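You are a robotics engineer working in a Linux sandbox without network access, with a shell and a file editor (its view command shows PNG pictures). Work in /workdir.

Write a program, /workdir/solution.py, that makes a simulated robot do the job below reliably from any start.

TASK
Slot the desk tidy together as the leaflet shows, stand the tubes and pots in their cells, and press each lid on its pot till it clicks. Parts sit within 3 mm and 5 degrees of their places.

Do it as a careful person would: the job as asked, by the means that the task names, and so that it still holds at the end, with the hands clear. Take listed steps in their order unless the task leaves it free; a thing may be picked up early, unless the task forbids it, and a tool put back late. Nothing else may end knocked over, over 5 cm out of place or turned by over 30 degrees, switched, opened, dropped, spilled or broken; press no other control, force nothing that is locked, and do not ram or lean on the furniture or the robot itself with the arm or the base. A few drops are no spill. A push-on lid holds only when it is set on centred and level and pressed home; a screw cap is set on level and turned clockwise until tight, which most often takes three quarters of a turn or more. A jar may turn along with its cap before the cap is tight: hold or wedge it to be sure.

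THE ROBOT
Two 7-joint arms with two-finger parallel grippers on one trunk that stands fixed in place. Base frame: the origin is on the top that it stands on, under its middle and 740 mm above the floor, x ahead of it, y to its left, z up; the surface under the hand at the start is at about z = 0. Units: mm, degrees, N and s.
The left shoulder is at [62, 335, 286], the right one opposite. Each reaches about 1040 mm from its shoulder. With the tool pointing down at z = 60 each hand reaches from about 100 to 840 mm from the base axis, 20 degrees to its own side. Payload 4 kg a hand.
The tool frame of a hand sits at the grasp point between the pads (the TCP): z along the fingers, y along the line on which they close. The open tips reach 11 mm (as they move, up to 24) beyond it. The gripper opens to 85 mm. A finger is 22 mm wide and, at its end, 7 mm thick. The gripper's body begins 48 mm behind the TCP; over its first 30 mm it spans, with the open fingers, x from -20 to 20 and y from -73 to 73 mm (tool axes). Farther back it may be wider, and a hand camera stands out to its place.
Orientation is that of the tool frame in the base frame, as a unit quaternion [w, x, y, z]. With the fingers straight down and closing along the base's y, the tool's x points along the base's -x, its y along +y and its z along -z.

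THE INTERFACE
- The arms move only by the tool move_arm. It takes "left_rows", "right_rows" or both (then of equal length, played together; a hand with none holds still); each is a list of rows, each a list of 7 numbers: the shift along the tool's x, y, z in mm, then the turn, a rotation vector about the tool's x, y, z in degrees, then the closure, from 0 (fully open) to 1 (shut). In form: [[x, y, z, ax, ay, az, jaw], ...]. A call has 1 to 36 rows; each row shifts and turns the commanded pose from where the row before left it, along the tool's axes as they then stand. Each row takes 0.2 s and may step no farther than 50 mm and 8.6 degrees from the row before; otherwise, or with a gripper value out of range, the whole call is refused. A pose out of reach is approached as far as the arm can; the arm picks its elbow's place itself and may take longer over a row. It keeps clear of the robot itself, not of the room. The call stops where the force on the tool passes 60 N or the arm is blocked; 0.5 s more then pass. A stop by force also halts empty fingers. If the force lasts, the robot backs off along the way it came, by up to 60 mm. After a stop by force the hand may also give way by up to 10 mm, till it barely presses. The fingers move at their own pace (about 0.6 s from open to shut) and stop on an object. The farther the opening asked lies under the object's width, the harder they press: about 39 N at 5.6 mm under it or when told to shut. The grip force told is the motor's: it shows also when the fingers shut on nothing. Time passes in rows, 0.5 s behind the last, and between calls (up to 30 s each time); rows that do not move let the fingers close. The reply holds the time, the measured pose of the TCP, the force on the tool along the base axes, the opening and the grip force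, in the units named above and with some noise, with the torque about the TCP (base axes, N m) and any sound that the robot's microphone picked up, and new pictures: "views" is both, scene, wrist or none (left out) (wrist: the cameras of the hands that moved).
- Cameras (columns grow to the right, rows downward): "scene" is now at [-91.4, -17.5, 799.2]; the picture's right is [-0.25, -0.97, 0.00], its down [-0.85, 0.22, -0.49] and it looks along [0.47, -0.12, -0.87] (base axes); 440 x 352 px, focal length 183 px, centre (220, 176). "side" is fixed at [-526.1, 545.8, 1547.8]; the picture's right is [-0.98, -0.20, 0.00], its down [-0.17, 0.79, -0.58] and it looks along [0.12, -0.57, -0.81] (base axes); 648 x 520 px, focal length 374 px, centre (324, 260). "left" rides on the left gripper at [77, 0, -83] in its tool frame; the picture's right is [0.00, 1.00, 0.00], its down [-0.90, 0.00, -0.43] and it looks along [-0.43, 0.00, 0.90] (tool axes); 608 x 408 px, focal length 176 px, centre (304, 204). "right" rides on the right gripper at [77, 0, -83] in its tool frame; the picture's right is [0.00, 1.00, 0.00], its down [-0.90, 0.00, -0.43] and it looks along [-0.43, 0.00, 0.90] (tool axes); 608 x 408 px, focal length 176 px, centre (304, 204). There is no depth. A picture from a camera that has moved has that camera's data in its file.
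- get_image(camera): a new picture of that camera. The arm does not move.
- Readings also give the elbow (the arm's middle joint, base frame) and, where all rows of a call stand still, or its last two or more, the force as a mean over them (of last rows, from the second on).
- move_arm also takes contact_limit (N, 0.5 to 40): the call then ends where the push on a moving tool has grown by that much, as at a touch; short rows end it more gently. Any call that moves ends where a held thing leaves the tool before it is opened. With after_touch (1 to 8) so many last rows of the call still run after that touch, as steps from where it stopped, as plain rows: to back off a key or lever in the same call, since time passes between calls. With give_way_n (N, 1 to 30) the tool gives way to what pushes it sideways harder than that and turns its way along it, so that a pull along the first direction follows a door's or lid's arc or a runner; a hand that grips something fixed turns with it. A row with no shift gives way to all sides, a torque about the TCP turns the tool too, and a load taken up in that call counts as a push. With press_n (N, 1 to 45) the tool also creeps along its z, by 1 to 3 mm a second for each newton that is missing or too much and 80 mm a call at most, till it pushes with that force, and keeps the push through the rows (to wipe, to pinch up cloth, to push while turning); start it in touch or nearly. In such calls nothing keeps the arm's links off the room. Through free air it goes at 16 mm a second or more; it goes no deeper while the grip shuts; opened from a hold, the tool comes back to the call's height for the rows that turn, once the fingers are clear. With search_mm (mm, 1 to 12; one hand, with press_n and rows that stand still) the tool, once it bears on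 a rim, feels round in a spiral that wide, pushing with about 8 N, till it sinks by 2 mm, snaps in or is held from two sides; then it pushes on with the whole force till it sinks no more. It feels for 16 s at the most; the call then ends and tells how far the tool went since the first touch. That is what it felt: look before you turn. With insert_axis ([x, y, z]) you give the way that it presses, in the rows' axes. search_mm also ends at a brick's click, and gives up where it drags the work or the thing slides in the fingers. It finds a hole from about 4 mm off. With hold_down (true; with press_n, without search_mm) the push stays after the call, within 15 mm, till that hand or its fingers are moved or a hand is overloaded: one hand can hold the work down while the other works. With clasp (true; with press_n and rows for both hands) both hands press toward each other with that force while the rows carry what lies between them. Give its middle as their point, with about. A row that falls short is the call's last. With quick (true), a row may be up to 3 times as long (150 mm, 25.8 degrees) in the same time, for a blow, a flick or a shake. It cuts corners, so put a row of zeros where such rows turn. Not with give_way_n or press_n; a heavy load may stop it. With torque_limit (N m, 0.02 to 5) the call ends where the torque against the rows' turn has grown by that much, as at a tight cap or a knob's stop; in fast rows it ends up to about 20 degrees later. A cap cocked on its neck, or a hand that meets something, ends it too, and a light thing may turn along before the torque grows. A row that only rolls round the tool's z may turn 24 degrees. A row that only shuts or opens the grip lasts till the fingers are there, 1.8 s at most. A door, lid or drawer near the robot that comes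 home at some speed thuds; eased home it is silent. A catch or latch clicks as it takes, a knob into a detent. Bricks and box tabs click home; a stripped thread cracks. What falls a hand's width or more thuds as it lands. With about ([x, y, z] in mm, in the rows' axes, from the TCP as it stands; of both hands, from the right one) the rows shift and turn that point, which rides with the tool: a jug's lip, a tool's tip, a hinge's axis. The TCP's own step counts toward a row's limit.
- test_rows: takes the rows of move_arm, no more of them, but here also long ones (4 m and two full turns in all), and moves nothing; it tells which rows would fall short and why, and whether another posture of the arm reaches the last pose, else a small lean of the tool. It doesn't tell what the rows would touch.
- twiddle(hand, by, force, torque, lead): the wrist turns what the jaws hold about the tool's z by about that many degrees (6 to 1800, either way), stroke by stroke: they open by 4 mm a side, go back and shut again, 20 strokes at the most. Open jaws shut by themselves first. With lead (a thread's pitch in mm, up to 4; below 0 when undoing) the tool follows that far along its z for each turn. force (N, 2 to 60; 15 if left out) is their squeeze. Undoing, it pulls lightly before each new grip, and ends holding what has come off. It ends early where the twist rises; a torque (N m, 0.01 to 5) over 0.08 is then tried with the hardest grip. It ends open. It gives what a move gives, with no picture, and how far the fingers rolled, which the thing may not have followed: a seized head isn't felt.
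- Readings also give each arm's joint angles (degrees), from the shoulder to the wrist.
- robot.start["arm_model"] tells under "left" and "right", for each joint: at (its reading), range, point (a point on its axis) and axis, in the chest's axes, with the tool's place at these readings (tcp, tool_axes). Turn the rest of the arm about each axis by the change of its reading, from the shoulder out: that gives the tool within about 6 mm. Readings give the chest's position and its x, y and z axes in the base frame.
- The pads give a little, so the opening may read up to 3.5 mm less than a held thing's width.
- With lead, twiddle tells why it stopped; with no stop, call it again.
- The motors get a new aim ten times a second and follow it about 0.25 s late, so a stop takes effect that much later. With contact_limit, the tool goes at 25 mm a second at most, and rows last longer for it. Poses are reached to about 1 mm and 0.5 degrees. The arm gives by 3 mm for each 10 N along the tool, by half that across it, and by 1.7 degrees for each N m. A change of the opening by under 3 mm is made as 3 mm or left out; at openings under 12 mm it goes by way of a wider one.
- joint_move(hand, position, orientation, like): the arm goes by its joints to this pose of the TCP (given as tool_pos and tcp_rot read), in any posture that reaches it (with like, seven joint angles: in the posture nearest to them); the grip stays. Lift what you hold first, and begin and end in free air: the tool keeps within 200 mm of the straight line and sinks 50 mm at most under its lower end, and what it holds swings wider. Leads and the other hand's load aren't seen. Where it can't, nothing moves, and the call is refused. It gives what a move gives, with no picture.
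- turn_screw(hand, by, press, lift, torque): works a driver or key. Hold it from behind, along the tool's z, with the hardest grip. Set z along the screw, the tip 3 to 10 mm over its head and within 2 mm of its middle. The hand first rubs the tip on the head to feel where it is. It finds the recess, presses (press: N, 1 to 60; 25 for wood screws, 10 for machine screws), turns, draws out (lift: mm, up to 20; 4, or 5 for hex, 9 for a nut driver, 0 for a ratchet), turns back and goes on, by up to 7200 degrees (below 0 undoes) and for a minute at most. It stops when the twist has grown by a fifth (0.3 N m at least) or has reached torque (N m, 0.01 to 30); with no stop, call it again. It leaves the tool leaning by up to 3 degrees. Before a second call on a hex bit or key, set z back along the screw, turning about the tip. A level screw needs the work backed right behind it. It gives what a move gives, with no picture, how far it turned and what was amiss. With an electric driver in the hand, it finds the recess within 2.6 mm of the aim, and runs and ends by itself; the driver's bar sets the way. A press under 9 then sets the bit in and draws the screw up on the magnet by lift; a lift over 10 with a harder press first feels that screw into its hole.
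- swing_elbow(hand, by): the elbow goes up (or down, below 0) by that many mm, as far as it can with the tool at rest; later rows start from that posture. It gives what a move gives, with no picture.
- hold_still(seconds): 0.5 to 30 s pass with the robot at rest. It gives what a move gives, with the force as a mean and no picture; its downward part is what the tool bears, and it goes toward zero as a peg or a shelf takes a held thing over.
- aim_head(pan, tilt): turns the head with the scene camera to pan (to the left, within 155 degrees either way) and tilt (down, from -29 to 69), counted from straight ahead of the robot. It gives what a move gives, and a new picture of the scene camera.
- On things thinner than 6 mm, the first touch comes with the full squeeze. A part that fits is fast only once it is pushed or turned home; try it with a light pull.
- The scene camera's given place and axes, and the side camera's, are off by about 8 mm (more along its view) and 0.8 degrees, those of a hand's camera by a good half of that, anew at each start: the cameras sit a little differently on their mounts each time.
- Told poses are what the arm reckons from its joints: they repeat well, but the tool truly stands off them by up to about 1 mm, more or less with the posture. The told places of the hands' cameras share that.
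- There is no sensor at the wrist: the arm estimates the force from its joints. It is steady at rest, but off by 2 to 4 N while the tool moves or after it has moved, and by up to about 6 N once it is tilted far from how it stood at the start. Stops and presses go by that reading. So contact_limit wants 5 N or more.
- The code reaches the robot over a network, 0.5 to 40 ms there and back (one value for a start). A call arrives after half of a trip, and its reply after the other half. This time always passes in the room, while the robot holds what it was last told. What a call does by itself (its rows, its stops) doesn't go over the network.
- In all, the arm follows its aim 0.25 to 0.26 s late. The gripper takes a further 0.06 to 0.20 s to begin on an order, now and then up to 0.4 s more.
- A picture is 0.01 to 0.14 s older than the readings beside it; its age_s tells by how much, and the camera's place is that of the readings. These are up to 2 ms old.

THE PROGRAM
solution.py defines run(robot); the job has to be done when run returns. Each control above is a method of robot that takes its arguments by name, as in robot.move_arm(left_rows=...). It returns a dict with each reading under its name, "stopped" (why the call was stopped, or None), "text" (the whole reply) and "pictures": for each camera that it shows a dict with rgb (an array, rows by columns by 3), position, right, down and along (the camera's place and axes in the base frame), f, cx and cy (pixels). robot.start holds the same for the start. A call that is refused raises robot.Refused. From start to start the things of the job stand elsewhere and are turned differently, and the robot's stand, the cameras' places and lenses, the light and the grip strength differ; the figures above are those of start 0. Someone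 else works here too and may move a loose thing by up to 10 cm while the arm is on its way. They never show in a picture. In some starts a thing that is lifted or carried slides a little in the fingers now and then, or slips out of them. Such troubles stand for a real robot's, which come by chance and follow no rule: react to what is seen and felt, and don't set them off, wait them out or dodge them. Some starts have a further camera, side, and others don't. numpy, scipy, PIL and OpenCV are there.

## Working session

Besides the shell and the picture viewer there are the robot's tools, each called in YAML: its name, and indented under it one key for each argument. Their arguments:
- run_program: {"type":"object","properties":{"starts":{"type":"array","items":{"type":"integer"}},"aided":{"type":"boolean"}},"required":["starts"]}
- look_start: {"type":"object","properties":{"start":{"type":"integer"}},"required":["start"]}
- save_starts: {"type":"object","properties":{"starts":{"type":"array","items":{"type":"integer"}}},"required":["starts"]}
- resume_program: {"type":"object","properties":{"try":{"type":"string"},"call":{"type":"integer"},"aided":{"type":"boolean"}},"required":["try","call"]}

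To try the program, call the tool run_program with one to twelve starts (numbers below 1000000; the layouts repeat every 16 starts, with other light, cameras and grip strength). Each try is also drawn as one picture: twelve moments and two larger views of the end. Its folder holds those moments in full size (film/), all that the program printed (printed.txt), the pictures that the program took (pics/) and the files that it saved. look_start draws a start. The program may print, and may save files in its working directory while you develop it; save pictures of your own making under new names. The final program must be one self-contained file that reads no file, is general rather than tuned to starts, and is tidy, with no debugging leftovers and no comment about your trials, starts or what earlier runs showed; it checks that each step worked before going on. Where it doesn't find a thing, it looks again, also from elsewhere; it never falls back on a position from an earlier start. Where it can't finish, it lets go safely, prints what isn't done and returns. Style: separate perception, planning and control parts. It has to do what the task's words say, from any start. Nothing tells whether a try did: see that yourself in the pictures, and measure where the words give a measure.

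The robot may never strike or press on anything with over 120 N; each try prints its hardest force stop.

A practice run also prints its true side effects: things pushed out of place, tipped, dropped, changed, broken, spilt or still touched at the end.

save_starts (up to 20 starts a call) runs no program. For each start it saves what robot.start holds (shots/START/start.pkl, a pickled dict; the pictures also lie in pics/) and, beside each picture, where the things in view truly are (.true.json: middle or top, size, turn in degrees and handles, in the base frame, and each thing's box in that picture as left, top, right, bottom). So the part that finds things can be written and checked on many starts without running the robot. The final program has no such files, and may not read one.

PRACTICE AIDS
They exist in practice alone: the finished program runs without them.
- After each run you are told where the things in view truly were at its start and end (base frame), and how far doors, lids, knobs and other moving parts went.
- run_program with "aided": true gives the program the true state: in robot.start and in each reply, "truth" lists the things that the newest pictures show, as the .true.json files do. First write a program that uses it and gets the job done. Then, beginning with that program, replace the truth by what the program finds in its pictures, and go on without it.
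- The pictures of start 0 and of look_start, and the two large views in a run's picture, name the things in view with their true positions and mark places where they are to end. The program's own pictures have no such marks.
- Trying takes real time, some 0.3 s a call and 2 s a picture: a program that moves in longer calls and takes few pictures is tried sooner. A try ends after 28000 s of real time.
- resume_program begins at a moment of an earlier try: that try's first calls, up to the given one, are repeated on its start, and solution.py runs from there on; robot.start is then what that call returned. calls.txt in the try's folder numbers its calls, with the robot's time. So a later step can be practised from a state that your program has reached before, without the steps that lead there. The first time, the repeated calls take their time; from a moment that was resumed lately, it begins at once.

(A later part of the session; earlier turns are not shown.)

```bash
cd /workdir/dev; python3 - <<'E'
from ed import *
cut('27','def fit_any_way',None,'''def edges_any_way(part, view, pose):
    """The edges that a part shows plainly in the view."""
    eye = pose.local(view.camera.pos)
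    if isinstance(part, Panel):
        lines = panel_lines(part, math.copysign(BOARD / 2, eye[0]))
        sight = unit(eye - lines.points)
        return lines[np.where(lines.label == NOTCHES, np.abs(sight[:, 0]) > 0.35, (sight * lines.across).sum(1) < 0.15)]
    if isinstance(part, Cup):
        bodies, top = [cylinder(CUP_RADIUS, 0.0, part.height)], circle_edge(CUP_BORE, part.height, -1.0)
    else:
        bodies = [cylinder(CUP_RADIUS, PLUG, LID_DISC), cylinder(CUP_BORE, 0.0, PLUG),
                  cylinder(KNOB_RADIUS, LID_DISC, part.height, 12)]
        top = circle_edge(KNOB_RADIUS, part.height, 1.0, BLUE, KNOB, 20)
    return silhouette(view, pose, bodies, ANY_CHANGE) + top[unit(eye - top.points)[:, 2] > 0.2]


def fit_any_way(views, part, guess, blockers=(), reaches=(5, 3, 2, 1.5)):
    """A part's pose near the guess, whichever way up it is."""
    panels = [(part, level(0.0, 0.0, 0.0))] if isinstance(part, Panel) else []
    slack = (6, 6, 6, 8, 8, 8 if panels else 0)
    return fit_edges(views, partial(edges_any_way, part), guess, slack, reaches, blockers, panels=panels)


def find_any_way(views, part, scene, place, reach, hunches=()):
    """The likeliest pose for a part that has fallen: round a place, or near one of the hunches."""
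    search, blockers = Search(views, part, scene), scene.solids()
    turned_over = Pose(2.0 * part.filling().mean(0) * UP, turn([0.0, 180.0, 0.0]))
    guesses = search.guesses(place, reach)
    fits = [fit_any_way(views, part, guess, blockers) for guess in [*hunches, *guesses, *(g @ turned_over for g in guesses)]]
    scores = search.scores(np.array([fit.pose.apply(part.middle) for fit in fits]), np.array([fit.pose.rot for fit in fits]))
    sureness = [fit.share() ** 2 * np.clip(score, 0.0, 1.0) ** 0.5 for fit, score in zip(fits, scores)]
    best = np.argmax([sure * fit.count() ** 0.7 for sure, fit in zip(sureness, fits)])
    note('anyway', part, fits, scores, sureness, best)
    return Sighting(sureness[best], fits[best].pose)
''')
sub('26',', label=RIM)',')'); sub('20','FLUTES, KNOB, RIM, NOTCHES = -1, -2, -3, -4','FLUTES, KNOB, NOTCHES = -1, -2, -3')
sub('/workdir/dev/dv.py',"from sol_mod import *","from sol_mod import *\nimport sol_mod\nNOTES={}\nsol_mod.note=lambda t,*a: NOTES.__setitem__(t,a)")
E
cat > a.py <<'E'
from dd import *
import time
C=[c for c in cases(R15)]
def mid(p,pose): return pose.apply([0,0,36.5 if p in SLOPING else p.height/2])
for i,c in enumerate(C):
    if i%2!=int(sys.argv[1]) or not c.views: continue
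    t=time.time(); V=c.views[-6:]
    H=[c.scene.racks[r]@r.seat(c.part) for r in RACKS if c.part in r.panels]
    s=find_any_way(V,c.part,c.scene,c.place,130,H)
    _,F,S,U,b=NOTES['anyway']; f=F[b]
    o=[u for x,u in zip(F,U) if np.linalg.norm(x.pose.pos-s.pose.pos)>8]
    print(i,c.part.name[:9],c.truth['tilt'],'|',round(s.sureness,2),(mid(c.part,s.pose)-c.truth['centre']).round(1),round(s.pose.tilt),round(f.share(),2),round(S[b],2),f.count(),f.count(FLUTES),'| next',round(max(o,default=0),2))
E
cd ..; export OMP_NUM_THREADS=1; (python3 dev/a.py 0 >/tmp/o0 2>&1 & python3 dev/a.py 1 > /tmp/o1 2>&1; wait); sort -n /tmp/o0 /tmp/o1
```

```text
0 sloping p 0 | 0.47 [ 0.9 -0.2  0.2] 1 0.9 0.34 427 88 | next 0.41
1 tall slot 0 | 0.64 [0.2 0.6 1.6] 0 0.93 0.55 578 144 | next 0.43
3 red pot l 0 | 0.82 [ 0.1 -1.  -0.7] 1 0.94 0.86 305 0 | next 0.35
4 sloping p 90 | 0.56 [-0.8 -0.5  6.7] 107 0.75 1.39 501 0 | next 0.29
5 tall slot 8 | 0.72 [-0.4 -0.4  1.1] 9 0.89 0.82 554 142 | next 0.65
6 blue tube 90 | 0.5 [-0.6 -0.7 -0.8] 91 0.73 0.89 446 0 | next 0.48
7 orange po 0 | 0.91 [-0.9  0.1  0. ] 0 0.96 0.97 311 0 | next 0.37
8 sloping p 90 | 0.78 [ 0.3 -0.3  0.7] 92 0.88 1.23 645 0 | next 0.42
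9 tall slot 4 | 0.72 [-0.1  0.3  1.7] 4 0.94 0.65 589 144 | next 0.65
10 red pot 32 | 0.5 [0.4 0.6 0.2] 31 0.96 0.29 611 0 | next 0.41
11 red pot l 0 | 0.79 [-0.4 -0.1 -1.7] 1 0.92 0.85 299 0 | next 0.0
12 sloping p 8 | 0.2 [-20.2  10.9   8.2] 25 0.63 0.26 311 24 | next 0.23
13 tall slot 42 | 0.87 [-0.2 -0.1  0.4] 43 0.93 1.39 885 117 | next 0.38
14 purple tu 0 | 0.0 [137.3 170.9 137.8] 29 0.2 -0.0 1 0 | next 0.0
15 red pot l 0 | 0.92 [-0.6 -0.3 -0.8] 1 0.99 0.88 321 0 | next 0.0
16 sloping p 62 | 0.85 [-0.  -0.8  1.1] 62 0.92 1.18 546 22 | next 0.4
17 tall slot 0 | 0.62 [-0.2 -0.3  3.1] 0 0.96 0.46 598 144 | next 0.3
18 orange po 37 | 0.8 [-0.2  0.6 -0.2] 36 0.92 0.89 268 0 | next 0.91
19 sloping p 90 | 0.7 [-2.1 -0.2  2.4] 97 0.84 1.53 588 0 | next 0.31
20 tall slot 0 | 0.61 [-1.9 -0.3  2.7] 0 0.94 0.49 586 144 | next 0.53
21 yellow po 0 | 0.05 [  3.3  -2.8 -46.6] 168 0.63 0.02 147 0 | next 0.03
22 orange po 0 | 0.4 [-1.1 -1.1 -0.5] 1 0.95 0.19 308 0 | next 0.0
23 sloping p 0 | 0.46 [-0.5 -0.2 -1.4] 2 0.88 0.35 419 89 | next 0.43
24 tall slot 19 | 0.66 [-0.7 -0.2  0.5] 19 0.91 0.64 490 141 | next 0.52
25 purple tu 0 | 0.0 [128.  -57.3   1.9] 5 0.47 0.0 19 0 | next 0.0
26 orange po 0 | 0.78 [-0.8 -0.4  0.6] 1 0.97 0.7 313 0 | next 0.25
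27 sloping p 0 | 0.36 [-0.9  0.4  0.3] 1 0.82 0.28 390 92 | next 0.28
28 tall slot 0 | 0.63 [42.9 13.2 -6.4] 179 0.87 0.7 421 0 | next 0.62
29 teal tube 69 | 0.77 [ 0.9  0.6 -0.8] 69 0.96 0.71 550 0 | next 0.74
30 red pot l 0 | 0.83 [-0.5  1.2 -1.8] 0 0.94 0.89 304 0 | next 0.89
```

```bash
cd /workdir/dev; python3 - <<'E'
from ed import *
# ---------- kit
sub('10','''    def leaflets(self):
        """The corners of the wedge that the leaflets take up, leaning back behind the slotted panels."""
        return self.racks[RACKS[1]].apply([[LEAFLET_FOOT + back, y, z] for y in LEAFLET_ENDS
                                           for back, z in ((0.0, 0.0), (200.0, 0.0), (200.0, 200.0 * LEAFLET_SLOPE))])
''','''    def seat(self, panel):
        """Where a panel stands in its rack."""
        return next(pose @ rack.seat(panel) for rack, pose in self.racks.items() if panel in rack.panels)

    def leaflets(self):
        """The corners of the wedge that the leaflets take up, leaning back behind the slotted panels."""
        return self.racks[RACKS[1]].apply([[LEAFLET_FOOT + back, y, z] for y in LEAFLET_ENDS
                                           for back, z in ((-12.0, 0.0), (200.0, 0.0), (190.0, 200.0 * LEAFLET_SLOPE))])
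''')
# ---------- plan
sub('35','COLUMN_RADIUS = 52.0','COLUMN_RADIUS = 72.0')
cut('35','def grasps(part)','def straight(','''def grasps(part):
    """The ways to hold the part by its top, cheapest first: (cost, the tool's pose in the part's frame)."""
    def hold(top, depth, heading=0.0, lean=0.0, along=0.0):
        reach = tip_reach(part.width) * math.cos(math.radians(lean)) + 7.0 * math.sin(math.radians(lean))
        return pointing_down([0.0, along, top - depth + reach], heading, lean)

    if isinstance(part, Panel):
        ways = [(1.2 * (20.0 - depth) + 0.5 * abs(along) + 3.0 * (heading < 0), hold(part.top(along), depth, heading, 0, along))
                for depth in (20.0, 14.0, 9.0) for heading in (90.0, -90.0) for along in (0, -12, 12, -28, 28, -44, 44)]
    else:
        depths = (12.0,) if isinstance(part, Lid) else (20.0, 15.0, 11.5)
        ways = [(0.4 * lean + 0.4 * (depths[0] - depth), hold(part.height, depth, 0.0, lean))
                for depth in depths for lean in (0.0, 12.0, 24.0, 34.0)]
    return sorted(ways, key=lambda way: way[0])


@dataclass
class Plan:
    """Which arm holds a part how, and how the part's frame is spun where it is taken and where it is put."""
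    arm: object
    grasp: Pose
    spin_from: float
    spin_to: float
    cost: float


CRAMPED = 90.0


def pose_cost(arm, tool, opening, points):
    """How awkward it is to come down to this pose: over CRAMPED where the hand meets things, infinite out of reach."""
    low, high = arm.posture(tool), arm.posture(tool.at_height(max(tool.pos[2], LOOKING_HEIGHT + 60.0)))
    if low is None or high is None or abs(low[6]) > 158.0 or max(abs(low[5]), abs(high[5])) > 112.0:
        return math.inf
    room = clearance(tool, opening, points)
    strain = max(0.0, 45.0 - high[3]) + max(0.0, low[3] - 130.0) + max(0.0, abs(low[6]) - 140.0)
    return 0.4 * strain + (40.0 / (room + 0.7) if room > 0.0 else 60.0 - 30.0 * room)


def obstacles(part, scene, arms):
    """Points on all that the hand must keep off, but for the table and the trays."""
    poses = scene.poses()
    others = [pose.apply(other.outline()) for other, pose in poses.items() if other is not part]
    return np.concatenate([robot_outline(arms), leaflet_outline(scene, poses.get(part, scene.base).pos), *others])


def near(points, place):
    return points[np.linalg.norm(points[:, :2] - place[:2], axis=1) < 330.0]


def floor(scene, place, radius=200.0, step=7.0):
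    """Points on the table and on the trays round a place."""
    grid = around(place, radius, step)
    points = np.c_[grid.x.ravel(), grid.y.ravel(), np.zeros(grid.x.size)]
    for tray in scene.trays():
        points[Solid(tray).hides(np.array([*place[:2], 1e6]), points + UP), 2] = BASE_TOP
    return points


def best_plan(part, pose, target, points, arms, working):
    """The best way to take the part from a pose to the target pose; None if there is none."""
    ends = [(pose, approach_opening(part), near(points, pose.pos)), (target, release_opening(part), near(points, target.pos))]
    spins = np.array([0.0] if isinstance(part, Panel) else np.arange(0.0, 360.0, 10.0))
    best = Plan(None, None, 0.0, 0.0, math.inf)
    for cost, grasp in grasps(part):
        for arm in arms if cost < best.cost else []:
            costs, rolls = [], []
            for place, opening, things in ends:
                tools = [spun(place, spin) @ grasp for spin in spins]
                costs.append(np.array([pose_cost(arm, tool, opening, things) for tool in tools]))
                rolls.append(np.array([arm.roll(tool) for tool in tools]))
            total = (cost + 5.0 * (arm is not working) + costs[0][:, None] + costs[1]
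                     + 0.01 * (np.abs(rolls[0][:, None] - rolls[1]) + np.abs(rolls[0][:, None] - arm.joints[6])))
            first, second = np.unravel_index(total.argmin(), total.shape)
            if total.min() < best.cost:
                best = Plan(arm, grasp, spins[first], spins[second], total.min())
    return best if best.arm else None


def plan_taking(part, scene, arms, working):
    """How to take a part by its top from where it is to its place; None if it has fallen so that this can't be done."""
    pose, points = scene.poses()[part], obstacles(part, scene, arms)
    if pose.tilt < UPRIGHT:
        return best_plan(part, pose, scene.base @ part.home, points, arms, working)
    if isinstance(part, Panel) and pose.tilt < 62.0:
        plan = best_plan(part, pose, scene.base @ part.home, np.r_[points, floor(scene, pose.pos)], arms, working)
        return plan if plan and plan.cost < CRAMPED else None
    return None


@dataclass
class Pinch:
    """A grip across a fallen part, and the pose that the part is then brought to."""
    arm: object
    tool: Pose
    width: float
    goal: Pose
    cost: float
    then: Plan = None


def edge_grips(panel, pose):
    """Grips across a lying panel, from edge to edge: (the tool's pose, the width)."""
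    lengthwise = pose.rot @ unit(np.array([0.0, 1.0, panel.slope / 2]))
    closing = unit(np.cross(UP, lengthwise))
    for along, side in itertools.product((-50.0, -35.0, -18.0, 0.0, 18.0, 35.0, 50.0), (1.0, -1.0)):
        if along * side >= 0.0:
            axes = np.array([side * lengthwise, -side * closing, np.cross(closing, lengthwise)]).T
            section = pose.apply([[x, along, z] for x in (-BOARD / 2, BOARD / 2) for z in (0.0, panel.top(along))]) @ axes
            width = np.ptp(section[:, 1]) + 11.0 * panel.slope
            middle = [*section.mean(0)[:2], section[:, 2].max() + 0.5 - tip_reach(width)]
            yield Pose(axes @ middle, axes), width


def hand_points(tool, opening):
    """Points all through a hand."""
    shares = np.array(list(itertools.product(np.linspace(0.0, 1.0, 4), repeat=3)))
    boxes = np.concatenate([gripper_boxes(opening), CAMERA_AND_WRIST])
    return tool.apply((boxes[:, :1] + shares * (boxes[:, 1:] - boxes[:, :1])).reshape(-1, 3))


MEETING_PLACE = np.array([400.0, 0.0, 250.0])


def plan_handover(panel, scene, arms):
    """How one hand picks a lying panel up by its edges and holds it out, top edge first, to the other."""
    pose, points = scene.loose[panel], obstacles(panel, scene, arms)
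    pinches = []
    for (tool, width), (giver, taker) in itertools.product(edge_grips(panel, pose), (arms, arms[::-1])):
        cost = pose_cost(giver, tool, width + 11.0, near(points, pose.pos))
        rolled = turn([45.0 * giver.mirror, 0.0, 0.0]) @ about_z(90.0 * math.copysign(1.0, pose.rot[2, 0]) * giver.mirror)
        meeting = Pose(MEETING_PLACE, rolled)
        holding = meeting @ pose.inverse() @ tool
        cost += pose_cost(giver, holding, width, points[:0])
        if cost < min((pinch.cost for pinch in pinches), default=2 * CRAMPED):
            other_hand = hand_points(holding, width)
            other_hand = np.concatenate([other_hand + [shift, 0.0, 0.0] for shift in (-7.0, 7.0)])
            plan = best_plan(panel, meeting, scene.base @ panel.home, np.r_[points, other_hand], [taker], taker)
            if plan and max(cost, plan.cost) < CRAMPED:
                pinches.append(Pinch(giver, tool, width, meeting, cost + plan.cost, plan))
    return min(pinches, key=lambda pinch: pinch.cost, default=None)


def plan_standing_up(part, place, scene, arms):
    """How to grip a fallen cup or lid across its width and set it down at a place, turned as far up as can be."""
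    pose, points = scene.loose[part], obstacles(part, scene, arms)
    centre = pose.apply(part.filling().mean(0))
    toward_top = bearing(pose.rot[:, 2])
    things = [np.r_[near(points, spot), floor(scene, spot, step=10.0)] for spot in (centre, place)]
    pinches = []
    for arm, lean, side, deep in itertools.product(arms, np.arange(-15.0, 61.0, 15.0), (1.0, -1.0), (10.0, 4.0)):
        tool = pointing_down(centre, toward_top + 90.0 + 90.0 * side, side * lean).nudged([0, 0, deep - tip_reach(44.0), 0, 0, 0])
        turned = min(pose.tilt, lean + 60.0)
        cost = pose_cost(arm, tool, 58.0, things[0]) + pose.tilt - turned + 0.1 * abs(turned - 2 * lean) + 10.0 - deep
        for spin in np.arange(0.0, 360.0, 20.0) if cost < math.inf else []:
            axes = about_z(spin) @ turn(about_z(toward_top) @ [0.0, -turned, 0.0]) @ pose.rot
            goal = Pose(place - (part.corners() @ axes.T)[:, 2].min() * UP, axes)
            total = cost + pose_cost(arm, goal @ pose.inverse() @ tool, 52.0, things[1])
            pinches.append(Pinch(arm, tool, 2 * CUP_RADIUS, goal, total))
    return min((pinch for pinch in pinches if pinch.cost < 2 * CRAMPED), key=lambda pinch: pinch.cost, default=None)


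''')
sub('35','COLUMN_RADIUS = 72.0','COLUMN_RADIUS = 72.0\nUPRIGHT = 10.0')
cut('35','def kept_off','def route','''def kept_off(arm, tool):
    """The pose moved out from the post and the arms' columns, to where the hand can turn freely."""
    for centre, radius in ((np.zeros(2), 150.0), (arm.shoulder[:2], 210.0), (arm.shoulder[:2] * [1, -1], 175.0)):
        way = tool.pos[:2] - centre
        tool = tool.shifted(np.r_[unit(way) * max(0.0, radius - np.linalg.norm(way)), 0.0])
    return tool


''')
sub('35','def calibration_poses','''def ring_poses(arm, place, points):
    """Poses that show a place aslant from four sides, as far as the arm can get there, and from above."""
    def candidates(side):
        for radius, heading in itertools.product((185.0, 130.0, 75.0), np.arange(0.0, 360.0, 20.0)):
            eye = place * [1, 1, 0] + about_z(side) @ [radius, 0.0, 0.0]
            tool = pointing_down(eye + (LOOKING_HEIGHT + 35.0) * UP, heading)
            tool = tool.shifted(-CAMERA_MOUNT.pos[0] * tool.rot[:, 0])
            if -50.0 < (eye - place) @ tool.rot[:, 0] < 110.0 and apart(tool, kept_off(arm, tool)) < 1.0:
                yield pose_cost(arm, tool, FULL_OPENING, points) - 0.2 * radius + 0.03 * abs(arm.roll(tool) - arm.joints[6]), tool

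    first = bearing(arm.aim.pos - place) // 90 * 90
    best = [min(candidates(first + 90.0 * quarter), key=lambda pair: pair[0], default=(math.inf, None)) for quarter in range(4)]
    return [tool for cost, tool in best if cost < 0.0] + [overhead(arm, place + (LOOKING_HEIGHT - 35.0) * UP)]


def calibration_poses''')
sub('35','def tilt_in(panel, hold, aside):','def tilt_in(panel, hold, aside, beyond):')
sub('35','panel.half_length + 0.9','panel.half_length + 0.9 + beyond')
# ---------- arm
sub('40','''        return np.array([-self.mirror * bearing(wrist), lift, 0.0, elbow, 0.0, 180.0 - lift - elbow, self.roll(tool)])''',
'''        hand = (about_z(bearing(wrist)) @ turn([0.0, lift + elbow, 0.0])).T @ tool.rot
        twist = (bearing(hand[:, 2]) + 90.0) % 180.0 - 90.0
        hand = about_z(-twist) @ hand
        return np.array([-self.mirror * bearing(wrist), lift, 0.0, elbow, self.mirror * twist,
                         bearing(hand[[2, 0], 2]), wrap(180.0 + self.mirror * bearing(hand[1, 1::-1]))])''')
sub('40','for a pose with the fingers down and the elbow up','for a pose, with the elbow up')
sub('40','        self.mount = CAMERA_MOUNT\n','        self.mount = CAMERA_MOUNT\n        self.hold = None\n')
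sub('40','''    def travel(self, goal, height, load=0.0):
        """Goes over to the goal, at the height at least.  Returns why it didn't get there, or None.

        `load` tells how far a held part hangs below the fingers."""
        swing = not load and (apart(self.aim, goal) > 220.0 or abs(self.joints[2]) > 25.0)
''','''    def travel(self, goal, height):
        """Goes over to the goal, at the height at least.  Returns why it didn't get there, or None."""
        load = np.linalg.norm(self.hold.grasp.pos) if self.hold else 0.0
        swing = not self.hold and (apart(self.aim, goal) > 220.0 or abs(self.joints[2]) > 25.0)
''')
sub('28','''    """A part in a hand: the tool's pose in the part's frame, as taken and as it now is, and the view at the grip."""
    part: Part
    taken: Pose
    grasp: Pose
    reference: View

    def update(self, view):
        if isinstance(self.part, Panel):
''','''    """A part in a hand: the fingers' opening, the tool's pose in the part's frame as taken and as it now is,
    and for a panel held by its top the view at the grip."""
    part: Part
    opening: float
    taken: Pose
    grasp: Pose
    reference: View = None

    def update(self, view):
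        if self.reference:
''')
E
cat > src/50_job.py <<'E'
class Stuck(Exception):
    """The job can't be finished."""


class Dropped(Exception):
    """The held part has left the fingers."""


SURE = 0.28
CENTRED = 1.3


class Scout:
    """Moves the hands' cameras about and keeps the scene up to date."""

    def __init__(self, robot):
        self.arms = [Arm(robot, "right"), Arm(robot, "left")]
        self.arm = self.arms[0]
        self.scene = Scene()
        self.first_places = {}
        self.strayed = set()

    @property
    def hold(self):
        return self.arm.hold

    def park(self):
        self.go(survey_poses(self.arm)[1])

    def use(self, arm):
        if arm is not self.arm:
            self.park()
            self.arm = arm

    def use_for(self, place):
        """Takes the arm that is well placed to look at a place."""
        def cost(arm):
            return abs(np.linalg.norm((arm.shoulder - place)[:2]) - 430.0) - 120.0 * (arm is self.arm)

        self.use(min(self.arms, key=cost))

    def go(self, goal, height=LOOKING_HEIGHT):
        stopped = self.arm.travel(goal, height)
        self.check_hold()
        if stopped:
            raise Stuck(f"the {self.arm.side} arm didn't get through ({stopped})")

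    def check_hold(self):
        if self.hold and self.arm.opening < self.hold.opening - 2.2:
            raise Dropped

    def views_from(self, poses):
        views = []
        for pose in poses:
            self.go(pose)
            views.append(self.arm.look())
        return views

    def overview(self, place, distance):
        """Views of a place from three sides, from high up."""
        self.arm.asked = FULL_OPENING
        return self.views_from(overview_poses(self.arm, place, distance))

    def look_round(self, place):
        """Views of a place from all round."""
        self.use_for(place)
        self.arm.asked = FULL_OPENING
        return self.views_from(ring_poses(self.arm, place, obstacles(None, self.scene, self.arms)))

    def survey(self):
        """Finds the base, sets each hand's camera true on it, and finds the parts."""
        self.arms[1].swing_to(survey_poses(self.arms[1])[1])
        self.arms[0].swing_to(survey_poses(self.arms[0])[0][0])
        views, close_views = [], []
        for arm in self.arms:
            self.use(arm)
            own = self.views_from(survey_poses(arm)[0])
            close_views += self.set_camera_true(own)
            for view in own:
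                view.remount(arm.mount)
            views += own
        for rack in RACKS:
            self.locate_rack(rack, views, close_views)
        for part in TUBES + POTS + LIDS:
            sighting = find_round(views, part, Area(*TABLE), self.scene)
            note('found', part, sighting)
            if sighting.sureness > SURE:
                self.scene.loose[part] = sighting.pose

    def set_camera_true(self, views):
        for _ in range(3):
            base = max((find_bare_base(view) for view in views), key=Fit.count)
            if base.share() > 0.6 and base.count() > 150:
                close_views = self.views_from(calibration_poses(self.arm, base.pose))
                mount, fit = calibrate(close_views, base.pose)
                note('calibrated', mount, fit)
                if fit.share() > 0.7 and front_redness(close_views, fit.pose) > 0.1:
                    self.arm.mount, self.scene.base = mount, fit.pose
                    return close_views
            views = self.overview(np.array([250.0, 0.0, 0.0]), 420.0)
        raise Stuck("the base was not found")

    def locate_rack(self, rack, views, close_views):
        for _ in range(2):
            fit = find_rack(views, close_views, rack, self.scene.base)
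            note('rack', rack, fit)
            if fit.count(FLUTES) > 60 and fit.share() > 0.3:
                self.scene.racks[rack] = fit.pose
                self.scene.loose.update({panel: self.scene.seat(panel) for panel in rack.panels})
                return
            views, close_views = self.overview(np.array([380.0, 50.0, 0.0]), 380.0), []
        raise Stuck(f"the {rack.name} was not found")

    def spot(self, part, views, place, reach):
        """The likeliest pose that the views show for a missing part."""
        scene = self.scene
        if isinstance(part, Panel):
            return find_any_way(views, part, scene, place, reach, [scene.seat(part), scene.base @ part.home])
        standing = find_round(views, part, Area(*TABLE), scene)
        return standing if standing.sureness > 2 * SURE else max(standing, find_any_way(views, part, scene, place, reach),
                                                                 key=lambda sighting: sighting.sureness)

    def search_for(self, part, last=None):
        """Looks for a part round the place where it last was, and then all over the table."""
        scene = self.scene
        scene.loose.pop(part, None)
        scene.fitted.pop(part, None)
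        places = [np.array([x, y, 0.0]) for x in (220.0, 440.0) for y in (-300.0, -60.0, 180.0)]
        if last is not None:
            places = [last * [1, 1, 0], *sorted(places, key=lambda place: np.linalg.norm(place - last))]
        for place in places:
            for _ in range(2):
                views = self.look_round(place)
                sighting = self.spot(part, views, place, 150.0)
                note('searched', self, part, sighting, place)
                middle = sighting.pose.apply(part.middle) * [1, 1, 0]
                if sighting.sureness < SURE / 2 or np.linalg.norm(middle - place) < 60.0:
                    break
                place = middle
            if sighting.sureness > SURE:
                pose = sighting.pose
                if not isinstance(part, Panel) and pose.tilt < UPRIGHT:
                    pose = level(*pose.pos[:2], pose.pos[2] if pose.pos[2] > 5.0 else 0.0)
                scene.loose[part] = pose
                self.strayed.add(part)
                return
        raise Stuck(f"the {part.name} was not found")

    def sight(self, part, views, sure=SURE):
        """Where the views show a loose part, about where it was; None if it isn't there."""
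        scene = self.scene
        if not isinstance(part, Panel):
            sighting = sight_round(views, part, scene.loose[part], scene.solids(but=[part]))
            if sighting.sureness <= sure:
                sighting = find_round(views[-1:], part, around(scene.loose[part].pos, 130.0), scene)
            note('confirm', part, sighting)
            return sighting.pose if sighting.sureness > sure else None
        if part in self.strayed:
            return scene.loose[part]
        rack = next(rack for rack in RACKS if part in rack.panels)
        fit = fit_rack(views, rack, scene.racks[rack], [panel for panel in rack.panels if panel in scene.loose])
        seat = fit.pose @ rack.seat(part) if fit.share() > 0.4 else scene.loose[part]
        own = fit_standing_panel(views, part, seat)
        note('confirm', part, fit, own)
        return seat if own.share() > 0.25 else None

    def track(self, trifle=0.0):
        """Looks how the held part sits in the fingers, and where the tidy is; a shift under `trifle` is ignored."""
        view = self.arm.look()
        self.check_hold()
        scene, blockers = self.scene, []
        if self.hold:
            self.hold.update(view)
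            blockers = [self.hold.solid(view.tool)]
        fit = fit_tidy([view], scene, scene.base, blockers)
        note('track', self, fit)
        if fit.share() < 0.45:
            fit = find_tidy([view], scene, blockers)
            note('refound', self, fit)
        if fit.share() >= 0.45 and fit.count() > 25 and apart(fit.pose, scene.base) >= trifle:
            scene.base = fit_tidy([view], scene, fit.pose, blockers, (2, 2), grid_only=True).pose
        return view

    def inspect(self, part):
        """Looks straight down on a fitted part.  Returns its pose in the base's frame; None if it isn't at its place."""
        scene = self.scene
        self.go(overhead(self.arm, (scene.base @ part.home).apply(part.height * UP)))
        views = [self.track()]
        guess, blockers = scene.base @ part.home, scene.solids(but=[part])
        if isinstance(part, Panel):
            fit = fit_standing_panel(views, part, guess, blockers)
        else:
            fit = fit_round(views, part, guess, blockers, (6, 3, 2))
        pose = scene.base.inverse() @ fit.pose
        note('inspect', self, part, fit, pose)
        return pose if fit.share() > 0.4 else None


class Handler(Scout):
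    """Takes parts into a hand, however they stand or lie, and sets them down."""

    def reach(self, goal, way_out):
        """Brings the open fingers to the goal, the last bit against the way out.  Returns whether nothing was in the way."""
        above = goal.shifted(28.0 * way_out)
        self.go(above, min(LOOKING_HEIGHT, above.pos[2]) if apart(self.arm.aim, above) < 15.0 else LOOKING_HEIGHT)
        self.arm.settle(above, 0.4)
        return not self.arm.guide(above, straight(above, goal, 5.0), contact_limit=8.0)

    def withdraw(self, opening, way_out=UP):
        """Opens the fingers and draws back."""
        arm = self.arm
        arm.hold = None
        arm.grip(opening)
        arm.move(arm.aim.shifted(25.0 * way_out), 8.0)
        arm.move(arm.aim.at_height(max(arm.aim.pos[2], LOOKING_HEIGHT + 20.0)))

    def grip_top(self, part, pose):
        """Shuts the fingers on the top of a part.  Returns whether they hold it."""
        arm = self.arm
        arm.grip(gripping_opening(part))
        note('grip', self)
        if abs(arm.opening - part.width) < 2.5:
            taken = between_pads(part, pose.inverse() @ arm.pose)
            arm.hold = Hold(part, arm.opening, taken, taken)
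        return bool(arm.hold)

    def take_as_planned(self, part, plan):
        """Grips a part by its top, after a look whether it is still there.  Returns whether that worked."""
        scene, planned_at = self.scene, self.scene.loose[part]
        self.use(plan.arm)
        arm = self.arm
        arm.asked = approach_opening(part)
        self.go((spun(planned_at, plan.spin_from) @ plan.grasp).at_height(max(LOOKING_HEIGHT, planned_at.pos[2] + 150.0)))
        views = [arm.look()]
        seen = self.sight(part, views)
        if not seen:
            self.search_for(part, planned_at.pos)
            return False
        scene.loose[part] = seen
        if apart(seen, planned_at) > 8.0:
            return False
        pose, way_out = spun(seen, plan.spin_from), seen.rot[:, 2]
        clear = self.reach(pose @ plan.grasp, way_out)
        views = [*views[:isinstance(part, Panel)], arm.look()]
        still = self.sight(part, views, SURE / 2)
        if clear and still and apart(still, seen) < 4.0 and self.grip_top(part, pose):
            del scene.loose[part]
            if isinstance(part, Panel):
                arm.hold.reference = arm.look()
            arm.move(arm.aim.shifted(15.0 * way_out), 5.0)
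            return True
        note('missed', self, clear)
        self.withdraw(approach_opening(part), way_out)
        if part in self.strayed:
            self.search_for(part, seen.pos)
        return False

    def pinch(self, part, pinch):
        """Grips a fallen part across its width and lifts it a little.  Returns whether that worked."""
        self.use(pinch.arm)
        arm, way_out = self.arm, -pinch.tool.rot[:, 2]
        arm.asked = min(FULL_OPENING, pinch.width + 11.0)
        self.reach(pinch.tool, way_out)
        note('pinching', self, pinch)
        if np.linalg.norm(arm.pose.pos - pinch.tool.pos) < 3.5:
            arm.grip(pinch.width - 9.0)
            note('pinched', self, pinch)
            if abs(arm.opening - pinch.width) < 6.0:
                grasp = self.scene.loose.pop(part).inverse() @ arm.pose
                arm.hold = Hold(part, arm.opening, grasp, grasp)
                arm.move(arm.aim.shifted(15.0 * UP), 5.0)
                return True
        self.withdraw(min(FULL_OPENING, pinch.width + 11.0), way_out)
        self.search_for(part, pinch.tool.pos)
        return False

    def hand_over(self, panel, pinch):
        """Picks up a lying panel and passes it to the other hand.  Returns whether that hand holds it."""
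        if not self.pinch(panel, pinch):
            return False
        giver, plan = self.arm, pinch.then
        self.go(pinch.goal @ giver.hold.grasp, pinch.goal.pos[2])
        views = [giver.look()]
        fit = fit_any_way(views, panel, giver.hold.pose(giver.pose), reaches=(8, 5, 3, 2, 1.5))
        note('held out', self, panel, fit)
        self.check_hold()
        self.arm = taker = plan.arm
        taker.asked = approach_opening(panel) + 10.0
        way_out = fit.pose.rot[:, 2]
        self.go((fit.pose @ plan.grasp).shifted(70.0 * way_out))
        views.append(taker.look())
        pose = fit_any_way(views, panel, fit.pose, reaches=(3, 2, 1.5)).pose
        note('offered', self, panel, pose)
        taker.move((pose @ plan.grasp).shifted(28.0 * way_out))
        if self.reach(pose @ plan.grasp, way_out) and self.grip_top(panel, pose):
            self.arm = giver
            self.withdraw(pinch.width + 12.0, -2.0 * giver.pose.rot[:, 2])
            self.use(taker)
            self.check_hold()
            taker.hold.reference = taker.look()
            return True
        note('missed', self)
        self.withdraw(approach_opening(panel) + 10.0, 2.0 * way_out)
        self.use(giver)
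        self.set_down(self.lying_place(panel))
        self.search_for(panel, giver.pose.pos)
        return False

    def lying_place(self, panel):
        """Where a panel that is held by its edges was picked up."""
        return self.picked_from

    def set_down(self, pose):
        """Brings the held part to a pose on the table or on a tray, and lets it go there."""
        arm, opening = self.arm, self.hold.opening + 9.0
        goal = pose @ self.hold.grasp
        self.go(goal.shifted(20.0 * UP), self.carrying_height())
        arm.move(goal.shifted(-6.0 * UP), 3.0, contact_limit=6.0)
        note('set down', self, goal.pos)
        self.withdraw(min(opening, FULL_OPENING), -arm.pose.rot[:, 2])

    def carrying_height(self):
        return TALLEST + 15.0 + np.linalg.norm(self.hold.grasp.pos)

    def take(self, part):
        """Gets the part into a hand, held by its top.  Returns the plan for it."""
        scene = self.scene
        for _ in range(7):
            if part not in scene.loose:
                self.search_for(part)
            pose = scene.loose[part]
            plan = plan_taking(part, scene, self.arms, self.arm)
            if plan:
                note('plan', part, plan)
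                self.first_places.setdefault(part, pose)
                if self.take_as_planned(part, plan):
                    return plan
            elif isinstance(part, Panel):
                pinch = plan_handover(part, scene, self.arms)
                note('handover', part, pinch)
                if not pinch:
                    break
                self.picked_from = pose
                if self.hand_over(part, pinch):
                    return pinch.then
            else:
                place = self.first_places.get(part, pose).pos * [1, 1, 0]
                pinch = plan_standing_up(part, place, scene, self.arms)
                note('standing up', part, pinch)
                if not pinch:
                    break
                if self.pinch(part, pinch):
                    self.set_down(pinch.goal)
                    self.search_for(part, place)
        raise Stuck(f"the {part.name} could not be taken")


class Job(Handler):
    """Fits the parts in the leaflet's order."""

    def tool_for(self, pose):
        """The tool's pose that brings the held part to a pose in the base's frame."""
        return self.scene.base @ pose @ self.hold.grasp

    def misplacement(self, target):
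        """How far the held part is off the target: a shift in the base's axes, and the tilt."""
        pose = self.scene.base.inverse() @ self.hold.pose(self.arm.pose)
        return pose.pos - target.pos, pose.tilt

    def carry_over(self, target):
        """Carries the held part to above its place, and looks there how things stand."""
        height = self.carrying_height()
        for _ in range(3):
            goal = self.tool_for(target).at_height(height)
            self.go(goal, height)
            self.track()
            if apart(self.tool_for(target), goal) < 15.0:
                break

    def hover(self, pose):
        """Brings the held part exactly to a pose in the base's frame, after a last look.  Returns the tool's pose."""
        for _ in range(3):
            self.carry_over(pose)
            self.arm.move(self.tool_for(pose.shifted(UP)))
            before = self.scene.base
            self.track(trifle=5.0)
            if self.scene.base is before:
                break
        goal = self.tool_for(pose)
        self.arm.move(goal)
        self.arm.settle(goal, 0.3)
        self.check_hold()
        return goal

    def seated(self, target):
        """Whether the held part has gone all the way down, and a panel level too."""
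        part = self.hold.part
        self.hold.update(self.arm.look())
        self.check_hold()
        shift, tilt = self.misplacement(target)
        note('seated', self, shift, tilt)
        if isinstance(part, Panel):
            return shift[2] < (4.0 if part in self.strayed else 2.2) and tilt < 2.0
        return shift[2] < 15.0

    def slot_sloping(self, panel, target):
        for aside, beyond in ((0.0, 0.0), (0.0, 2.0), (1.5, 2.0), (-1.5, 2.0), (3.0, 4.0), (-3.0, 4.0)):
            dip, rest = tilt_in(panel, self.hold, aside, beyond)
            start = self.hover(dip[0])
            trim = start.inverse() @ self.arm.aim
            if not self.arm.follow([self.tool_for(pose) @ trim for pose in dip[1:]], contact_limit=6.0):
                self.arm.follow([self.tool_for(pose) @ trim for pose in rest], contact_limit=8.0)
                if self.seated(target):
                    return True
            note('retry', self)
            self.arm.move(self.arm.aim.shifted(14.0 * UP), 4.0)
        return False

    def lower_in(self, part, target):
        for aside in ((0, 0), (0, 0), (0, 1), (0, -1), (1, 0), (-1, 0), (0, 2), (0, -2)):
            pose = target @ level(*(1.5 if isinstance(part, Panel) else 4.0) * np.array(aside), 0.0)
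            start = self.hover(pose.shifted(entry_height(part) * UP))
            self.arm.guide(start, straight(start, self.tool_for(pose.shifted(-5.0 * UP)), 4.0), contact_limit=8.0)
            if self.seated(target):
                return True
            self.arm.move(self.arm.aim.at_height(start.pos[2]), 8.0)
        return False

    def press_on(self, lid, target):
        for _ in range(2):
            pose = Pose(self.scene.fitted[lid.pot].pos + (lid.pot.height - PLUG) * UP, target.rot)
            start = self.hover(pose.shifted(entry_height(lid) * UP))
            self.arm.guide(start, straight(start, self.tool_for(pose.shifted(-3.0 * UP)), 2.0), contact_limit=8.0)
            self.check_hold()
            note('touch', self, self.misplacement(pose))
            for options in ({}, {"search_mm": 5.0}):
                clicked = self.arm.press(28.0, **options)
                note('press', self, self.misplacement(pose))
                if clicked:
                    return True
            self.arm.move(self.arm.aim.at_height(start.pos[2]), 4.0)
        return False

    def let_go(self, part):
        """Lets a fitted part go.  Returns where the tool stood, in the base's frame."""
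        self.arm.hold = None
        self.arm.grip(release_opening(part))
        stood = self.scene.base.inverse() @ self.arm.pose
        self.withdraw(release_opening(part))
        return stood

    def centre(self, part, stood):
        """Shifts a cup, or a pot by its lid's knob, to the middle of its cell.  Returns whether it is there.

        It is gripped again just where the tool stood when it was let go, so only the shift need be exact."""
        for tries_left in range(3, -1, -1):
            pose = self.inspect(part)
            if not pose:
                return False
            self.scene.fitted[part] = pose
            if apart(pose, part.home) < CENTRED or not tries_left:
                return True
            arm, tool = self.arm, self.scene.base @ stood
            self.reach(tool, UP)
            arm.settle(tool, 0.3)
            arm.grip(gripping_opening(part))
            shift = self.scene.base.rot @ (part.home.pos - pose.pos)
            arm.follow([arm.aim.shifted(2.0 * UP), *[arm.aim.shifted(2.0 * UP + shift)] * 2, arm.aim.shifted(shift)])
            note('shifted', self, shift)
            stood = self.let_go(part)

    def install(self, part):
        """Takes a part and fits it, or looks where it has got to instead."""
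        plan = self.take(part)
        target = spun(part.home, plan.spin_to)
        fitting = self.slot_sloping if part in SLOPING else self.press_on if part in LIDS else self.lower_in
        if fitting(part, target):
            stood = self.let_go(part)
            self.scene.fitted[part] = part.home
            if self.inspect(part) if isinstance(part, Panel) else self.centre(part, stood):
                return
        else:
            self.set_down(self.first_places[part])
        self.search_for(part, self.arm.pose.pos)

    def do(self):
        self.survey()
        for part in PARTS:
            for _ in range(4):
                try:
                    self.install(part)
                except Dropped:
                    note('DROPPED', self)
                    self.arm.hold = None
                    self.search_for(part, self.arm.pose.pos)
                if part in self.scene.fitted:
                    break
            else:
                raise Stuck(f"the {part.name} would not go in")
        for part in TUBES + LIDS:
            self.inspect(part)
        self.park()


def run(robot):
    job = Job(robot)
    try:
        job.do()
    except Stuck as trouble:
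        print("Not finished:", trouble)


E
python3 - <<'E'
from ed import *
sub('35','@dataclass\nclass Plan:','''def between_pads(part, grasp):
    """A grasp as it is once the pads have centred the part and squared it up."""
    if not isinstance(part, Panel):
        return Pose(grasp.pos * [1, 0, 1], grasp.rot)
    squared = Rotation.align_vectors([np.sign(grasp.rot[0, 1]) * np.array([1.0, 0.0, 0.0])], [grasp.rot[:, 1]])[0]
    return Pose(grasp.pos * [0, 1, 1], squared.as_matrix() @ grasp.rot)


@dataclass
class Plan:''')
R='/workdir/dev/rec.py'
sub(R,"    if tag in('found','searched') or","""    if tag=='anyway':
        p,F,S,U,b=a; f=F[b]; o=[u for x,u in zip(F,U) if np.linalg.norm(x.pose.pos-f.pose.pos)>8]
        log('  anyway',_fit(f),f'sc{S[b]:.2f} next{max(o,default=0):.2f}')
    elif tag=='searched':
        j,p,s,place=a; sc=j.scene
        log('  searched',p.name,f"{s.sureness:.2f}",s.pose.pos,round(s.pose.tilt),_err(p,s.pose))
        with open('scenes.pkl','ab') as fh:
            _pk.dump(dict(part=p.name,n=_S['n'],place=place,base=(sc.base.pos,sc.base.rot),racks=[(q.pos,q.rot) for q in sc.racks.values()],
              loose={k.name:(q.pos,q.rot) for k,q in sc.loose.items()},fitted=[k.name for k in sc.fitted],truth=[t for t in _S['truth'] if t['name']==_NAME[p]]),fh)
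    elif tag in('handover','standing up'):
        q=a[1]; log('PINCH',a[0].name,q and (q.arm.side,round(q.cost),q.tool.pos,round(180-q.tool.tilt),round(q.width,1),q.then and q.then.grasp.pos))
    elif tag in('pinching','pinched'): log(' ',tag,_arm(a[0]),'off',a[0].arm.pose.pos-a[1].tool.pos)
    elif tag=='held out': log(' ',tag,_fit(a[2]),_err(a[1],a[2].pose),round(a[2].pose.tilt,1),'guess',_held(a[0]),a[0].arm.joints.round())
    elif tag=='offered': log(' ',tag,_err(a[1],a[2]),round(a[2].tilt,1),a[0].arm.joints.round())
    elif tag=='found' or""")
sub(R,"isinstance(x,Job)","isinstance(x,Scout)")
D='/workdir/dev/dd.py'
cut(D,"                V=vs(run)","    return out","""                V=vs(run)[:d['n']]; k=0
                if run[0]==15:
                    while k<6 and 'overview' in V[-1-k].tag: k+=1
                else:
                    while 'look_round' in V[-1-k].tag and d['n']-k>last: k+=1
                last=d['n']
                T=sorted(d['truth'],key=lambda t:min([-np.linalg.norm(q.apply([0,0,36.5])-t['centre']) for p,q in sc.poses().items() if p in SLOPING],key=abs,default=0))
                out.append(types.SimpleNamespace(run=run,n=d['n'],part=P[d['part']],scene=sc,views=V[-k:] if k else [],place=d['place'],truth=T[0] if T else None))
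""")
sub(D,"        if not os.path.exists(f): continue","        last=0\n        if not os.path.exists(f): continue")
E
cat > drops.py <<'E'


# ---- deliberate releases on the way ----
_carry=Job.carry_over
_D={}
def _drop_carry(self,target):
    part=self.hold.part
    if part not in _D and part in _D['which']:
        _D[part]=1; a=self.arm; rng=_D['rng']; h=self.carrying_height()
        R=route(a,self.tool_for(target).at_height(h),h)
        n=int(rng.choice([1,2,2,3,3,4,len(R)//2+1,len(R)-1]))
        rows=a._rows(R[:n+2])
        for r in rows[n:]:
            r[6]=1-(part.width+8)/85; r[3]+=rng.normal()*_D['spin']
            k=np.linalg.norm(r[3:6]); r[3:6]=[float(x*min(1,8.5/max(k,1e-6))) for x in r[3:6]]
        a.asked=part.width+8
        a.reply=a.robot.move_arm(**{a.side+'_rows':rows[:36]}); a.aim=a.pose
        log('EVENT drop',part.name,n,a.pose.pos)
        raise Dropped
    return _carry(self,target)
Job.carry_over=_drop_carry
_run2=run
def run(robot):
    seed=int(abs(robot.start['left_tool_pos'][0])*10+abs(robot.start['right_tool_pos'][1])*70)
    _D.update(rng=np.random.default_rng(seed),which=SLOPING+SLOTTED,spin=2.0)
    del PARTS[7:]
    Job.park_=Job.park; _insp=Job.inspect
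    Job.inspect=lambda self,p: _insp(self,p) if p in self.scene.fitted else None
    _run2(robot)
E
cat > a.py <<'E'
from dd import *
import time
class R: start=pickle.load(open('/workdir/shots/0/start.pkl','rb'))
arms=[Arm(R,'right'),Arm(R,'left')]
for a in arms: print(a.posture(a.pose),a.joints,a.posture(pointing_down([400,0,200],100,30)))
C=[c for c in cases(R15[:6])]
for i in (4,6,8,10,13,16,18,19):
    c=C[i]; s=find_any_way(c.views,c.part,c.scene,c.place,130); c.scene.loose[c.part]=s.pose
    t=time.time(); p=plan_taking(c.part,c.scene,arms,arms[1])
    print(i,c.part.name,round(s.pose.tilt),p and (p.arm.side,p.grasp.pos,round(p.cost)),end=' ')
    q=plan_handover(c.part,c.scene,arms) if isinstance(c.part,Panel) else plan_standing_up(c.part,np.array([400,-250,0.]),c.scene,arms)
    print(q and (q.arm.side,round(q.cost),q.tool.pos,round(180-q.tool.tilt),round(q.width,1),q.then and q.then.grasp.pos,round(q.goal.tilt),q.arm.posture(q.goal@s.pose.inverse()@q.tool).round(),q.then and q.then.arm.posture(q.goal@q.then.grasp).round()),round(time.time()-t,1),len(ring_poses(arms[1],c.place,obstacles(None,c.scene,arms))))
E
cd ..; python3 dev/a.py
```

```text
[ -17.21   17.44    0.     81.38   -0.     81.18 -162.79] [  18.6   22.1   53.8   82.7  -17.8   84.  -145. ] [ 25.83  23.56   0.   106.81 -40.09  48.33 -78.9 ]
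[ 30.3   35.31   0.    52.4    0.    92.29 149.7 ] [ 23.2  36.4 -16.1  51.9   9.5  92.7 144.2] [52.74 47.27  0.   61.89 13.37 97.79 25.89]
4 sloping panel 1 107 None ('right', 9, array([229.58,  68.29,  40.43]), 1, np.float64(45.2), array([ 0.  ,  0.  , 60.28]), 45, array([  9.,  26.,   0., 115., -79.,  61.,  40.]), array([ 11.,  13.,   0., 113., -55.,  58.,  21.])) 1.2 5
6 blue tube 91 None ('right', 116, array([ 399.51, -156.19,   39.3 ]), 0, 44.0, None, 31, array([-13.,  60.,   0.,  91., -31.,  85., -17.]), None) 0.2 5
8 sloping panel 1 92 None ('right', 10, array([261.72,  -5.33,  36.39]), 0, np.float64(46.0), array([ 0.  ,  0.  , 60.28]), 45, array([ 15.,  21.,   0., 106., -58.,  55.,  13.]), array([ 11.,  13.,   0., 113., -55.,  58.,  21.])) 1.2 5
10 red pot 31 None ('left', 12, array([ 266.25, -199.79,   50.  ]), 15, 44.0, None, 0, array([ 41.,  59.,   0.,  85., -75.,  44., 128.]), None) 0.2 5
13 tall slotted panel 43 ('left', array([ 0.  ,  0.  , 66.28]), 10) ('right', 57, array([484.69,  -1.12,  33.74]), 0, np.float64(45.0), array([  0.  , -44.  ,  77.28]), 45, array([ 43.,  32.,   0.,  69.,   2.,  80., -43.]), array([ 11.,   6.,   0., 119., -54.,  59.,  20.])) 3.8 5
16 sloping panel 3 62 None None 0.7 5
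18 orange pot lid 36 None ('right', 103, array([364.78,  31.53,  34.65]), 15, 44.0, None, 0, array([ 32.,  40.,   0., 124.,  45.,  29.,  34.]), None) 0.6 5
19 sloping panel 3 97 None ('right', 11, array([ 268.27, -102.25,   36.54]), 1, np.float64(46.1), array([ 0.  ,  0.  , 60.28]), 45, array([ 13.,  22.,   0., 109., -67.,  57.,  24.]), array([ 11.,  13.,   0., 113., -55.,  58.,  21.])) 2.4 5
```

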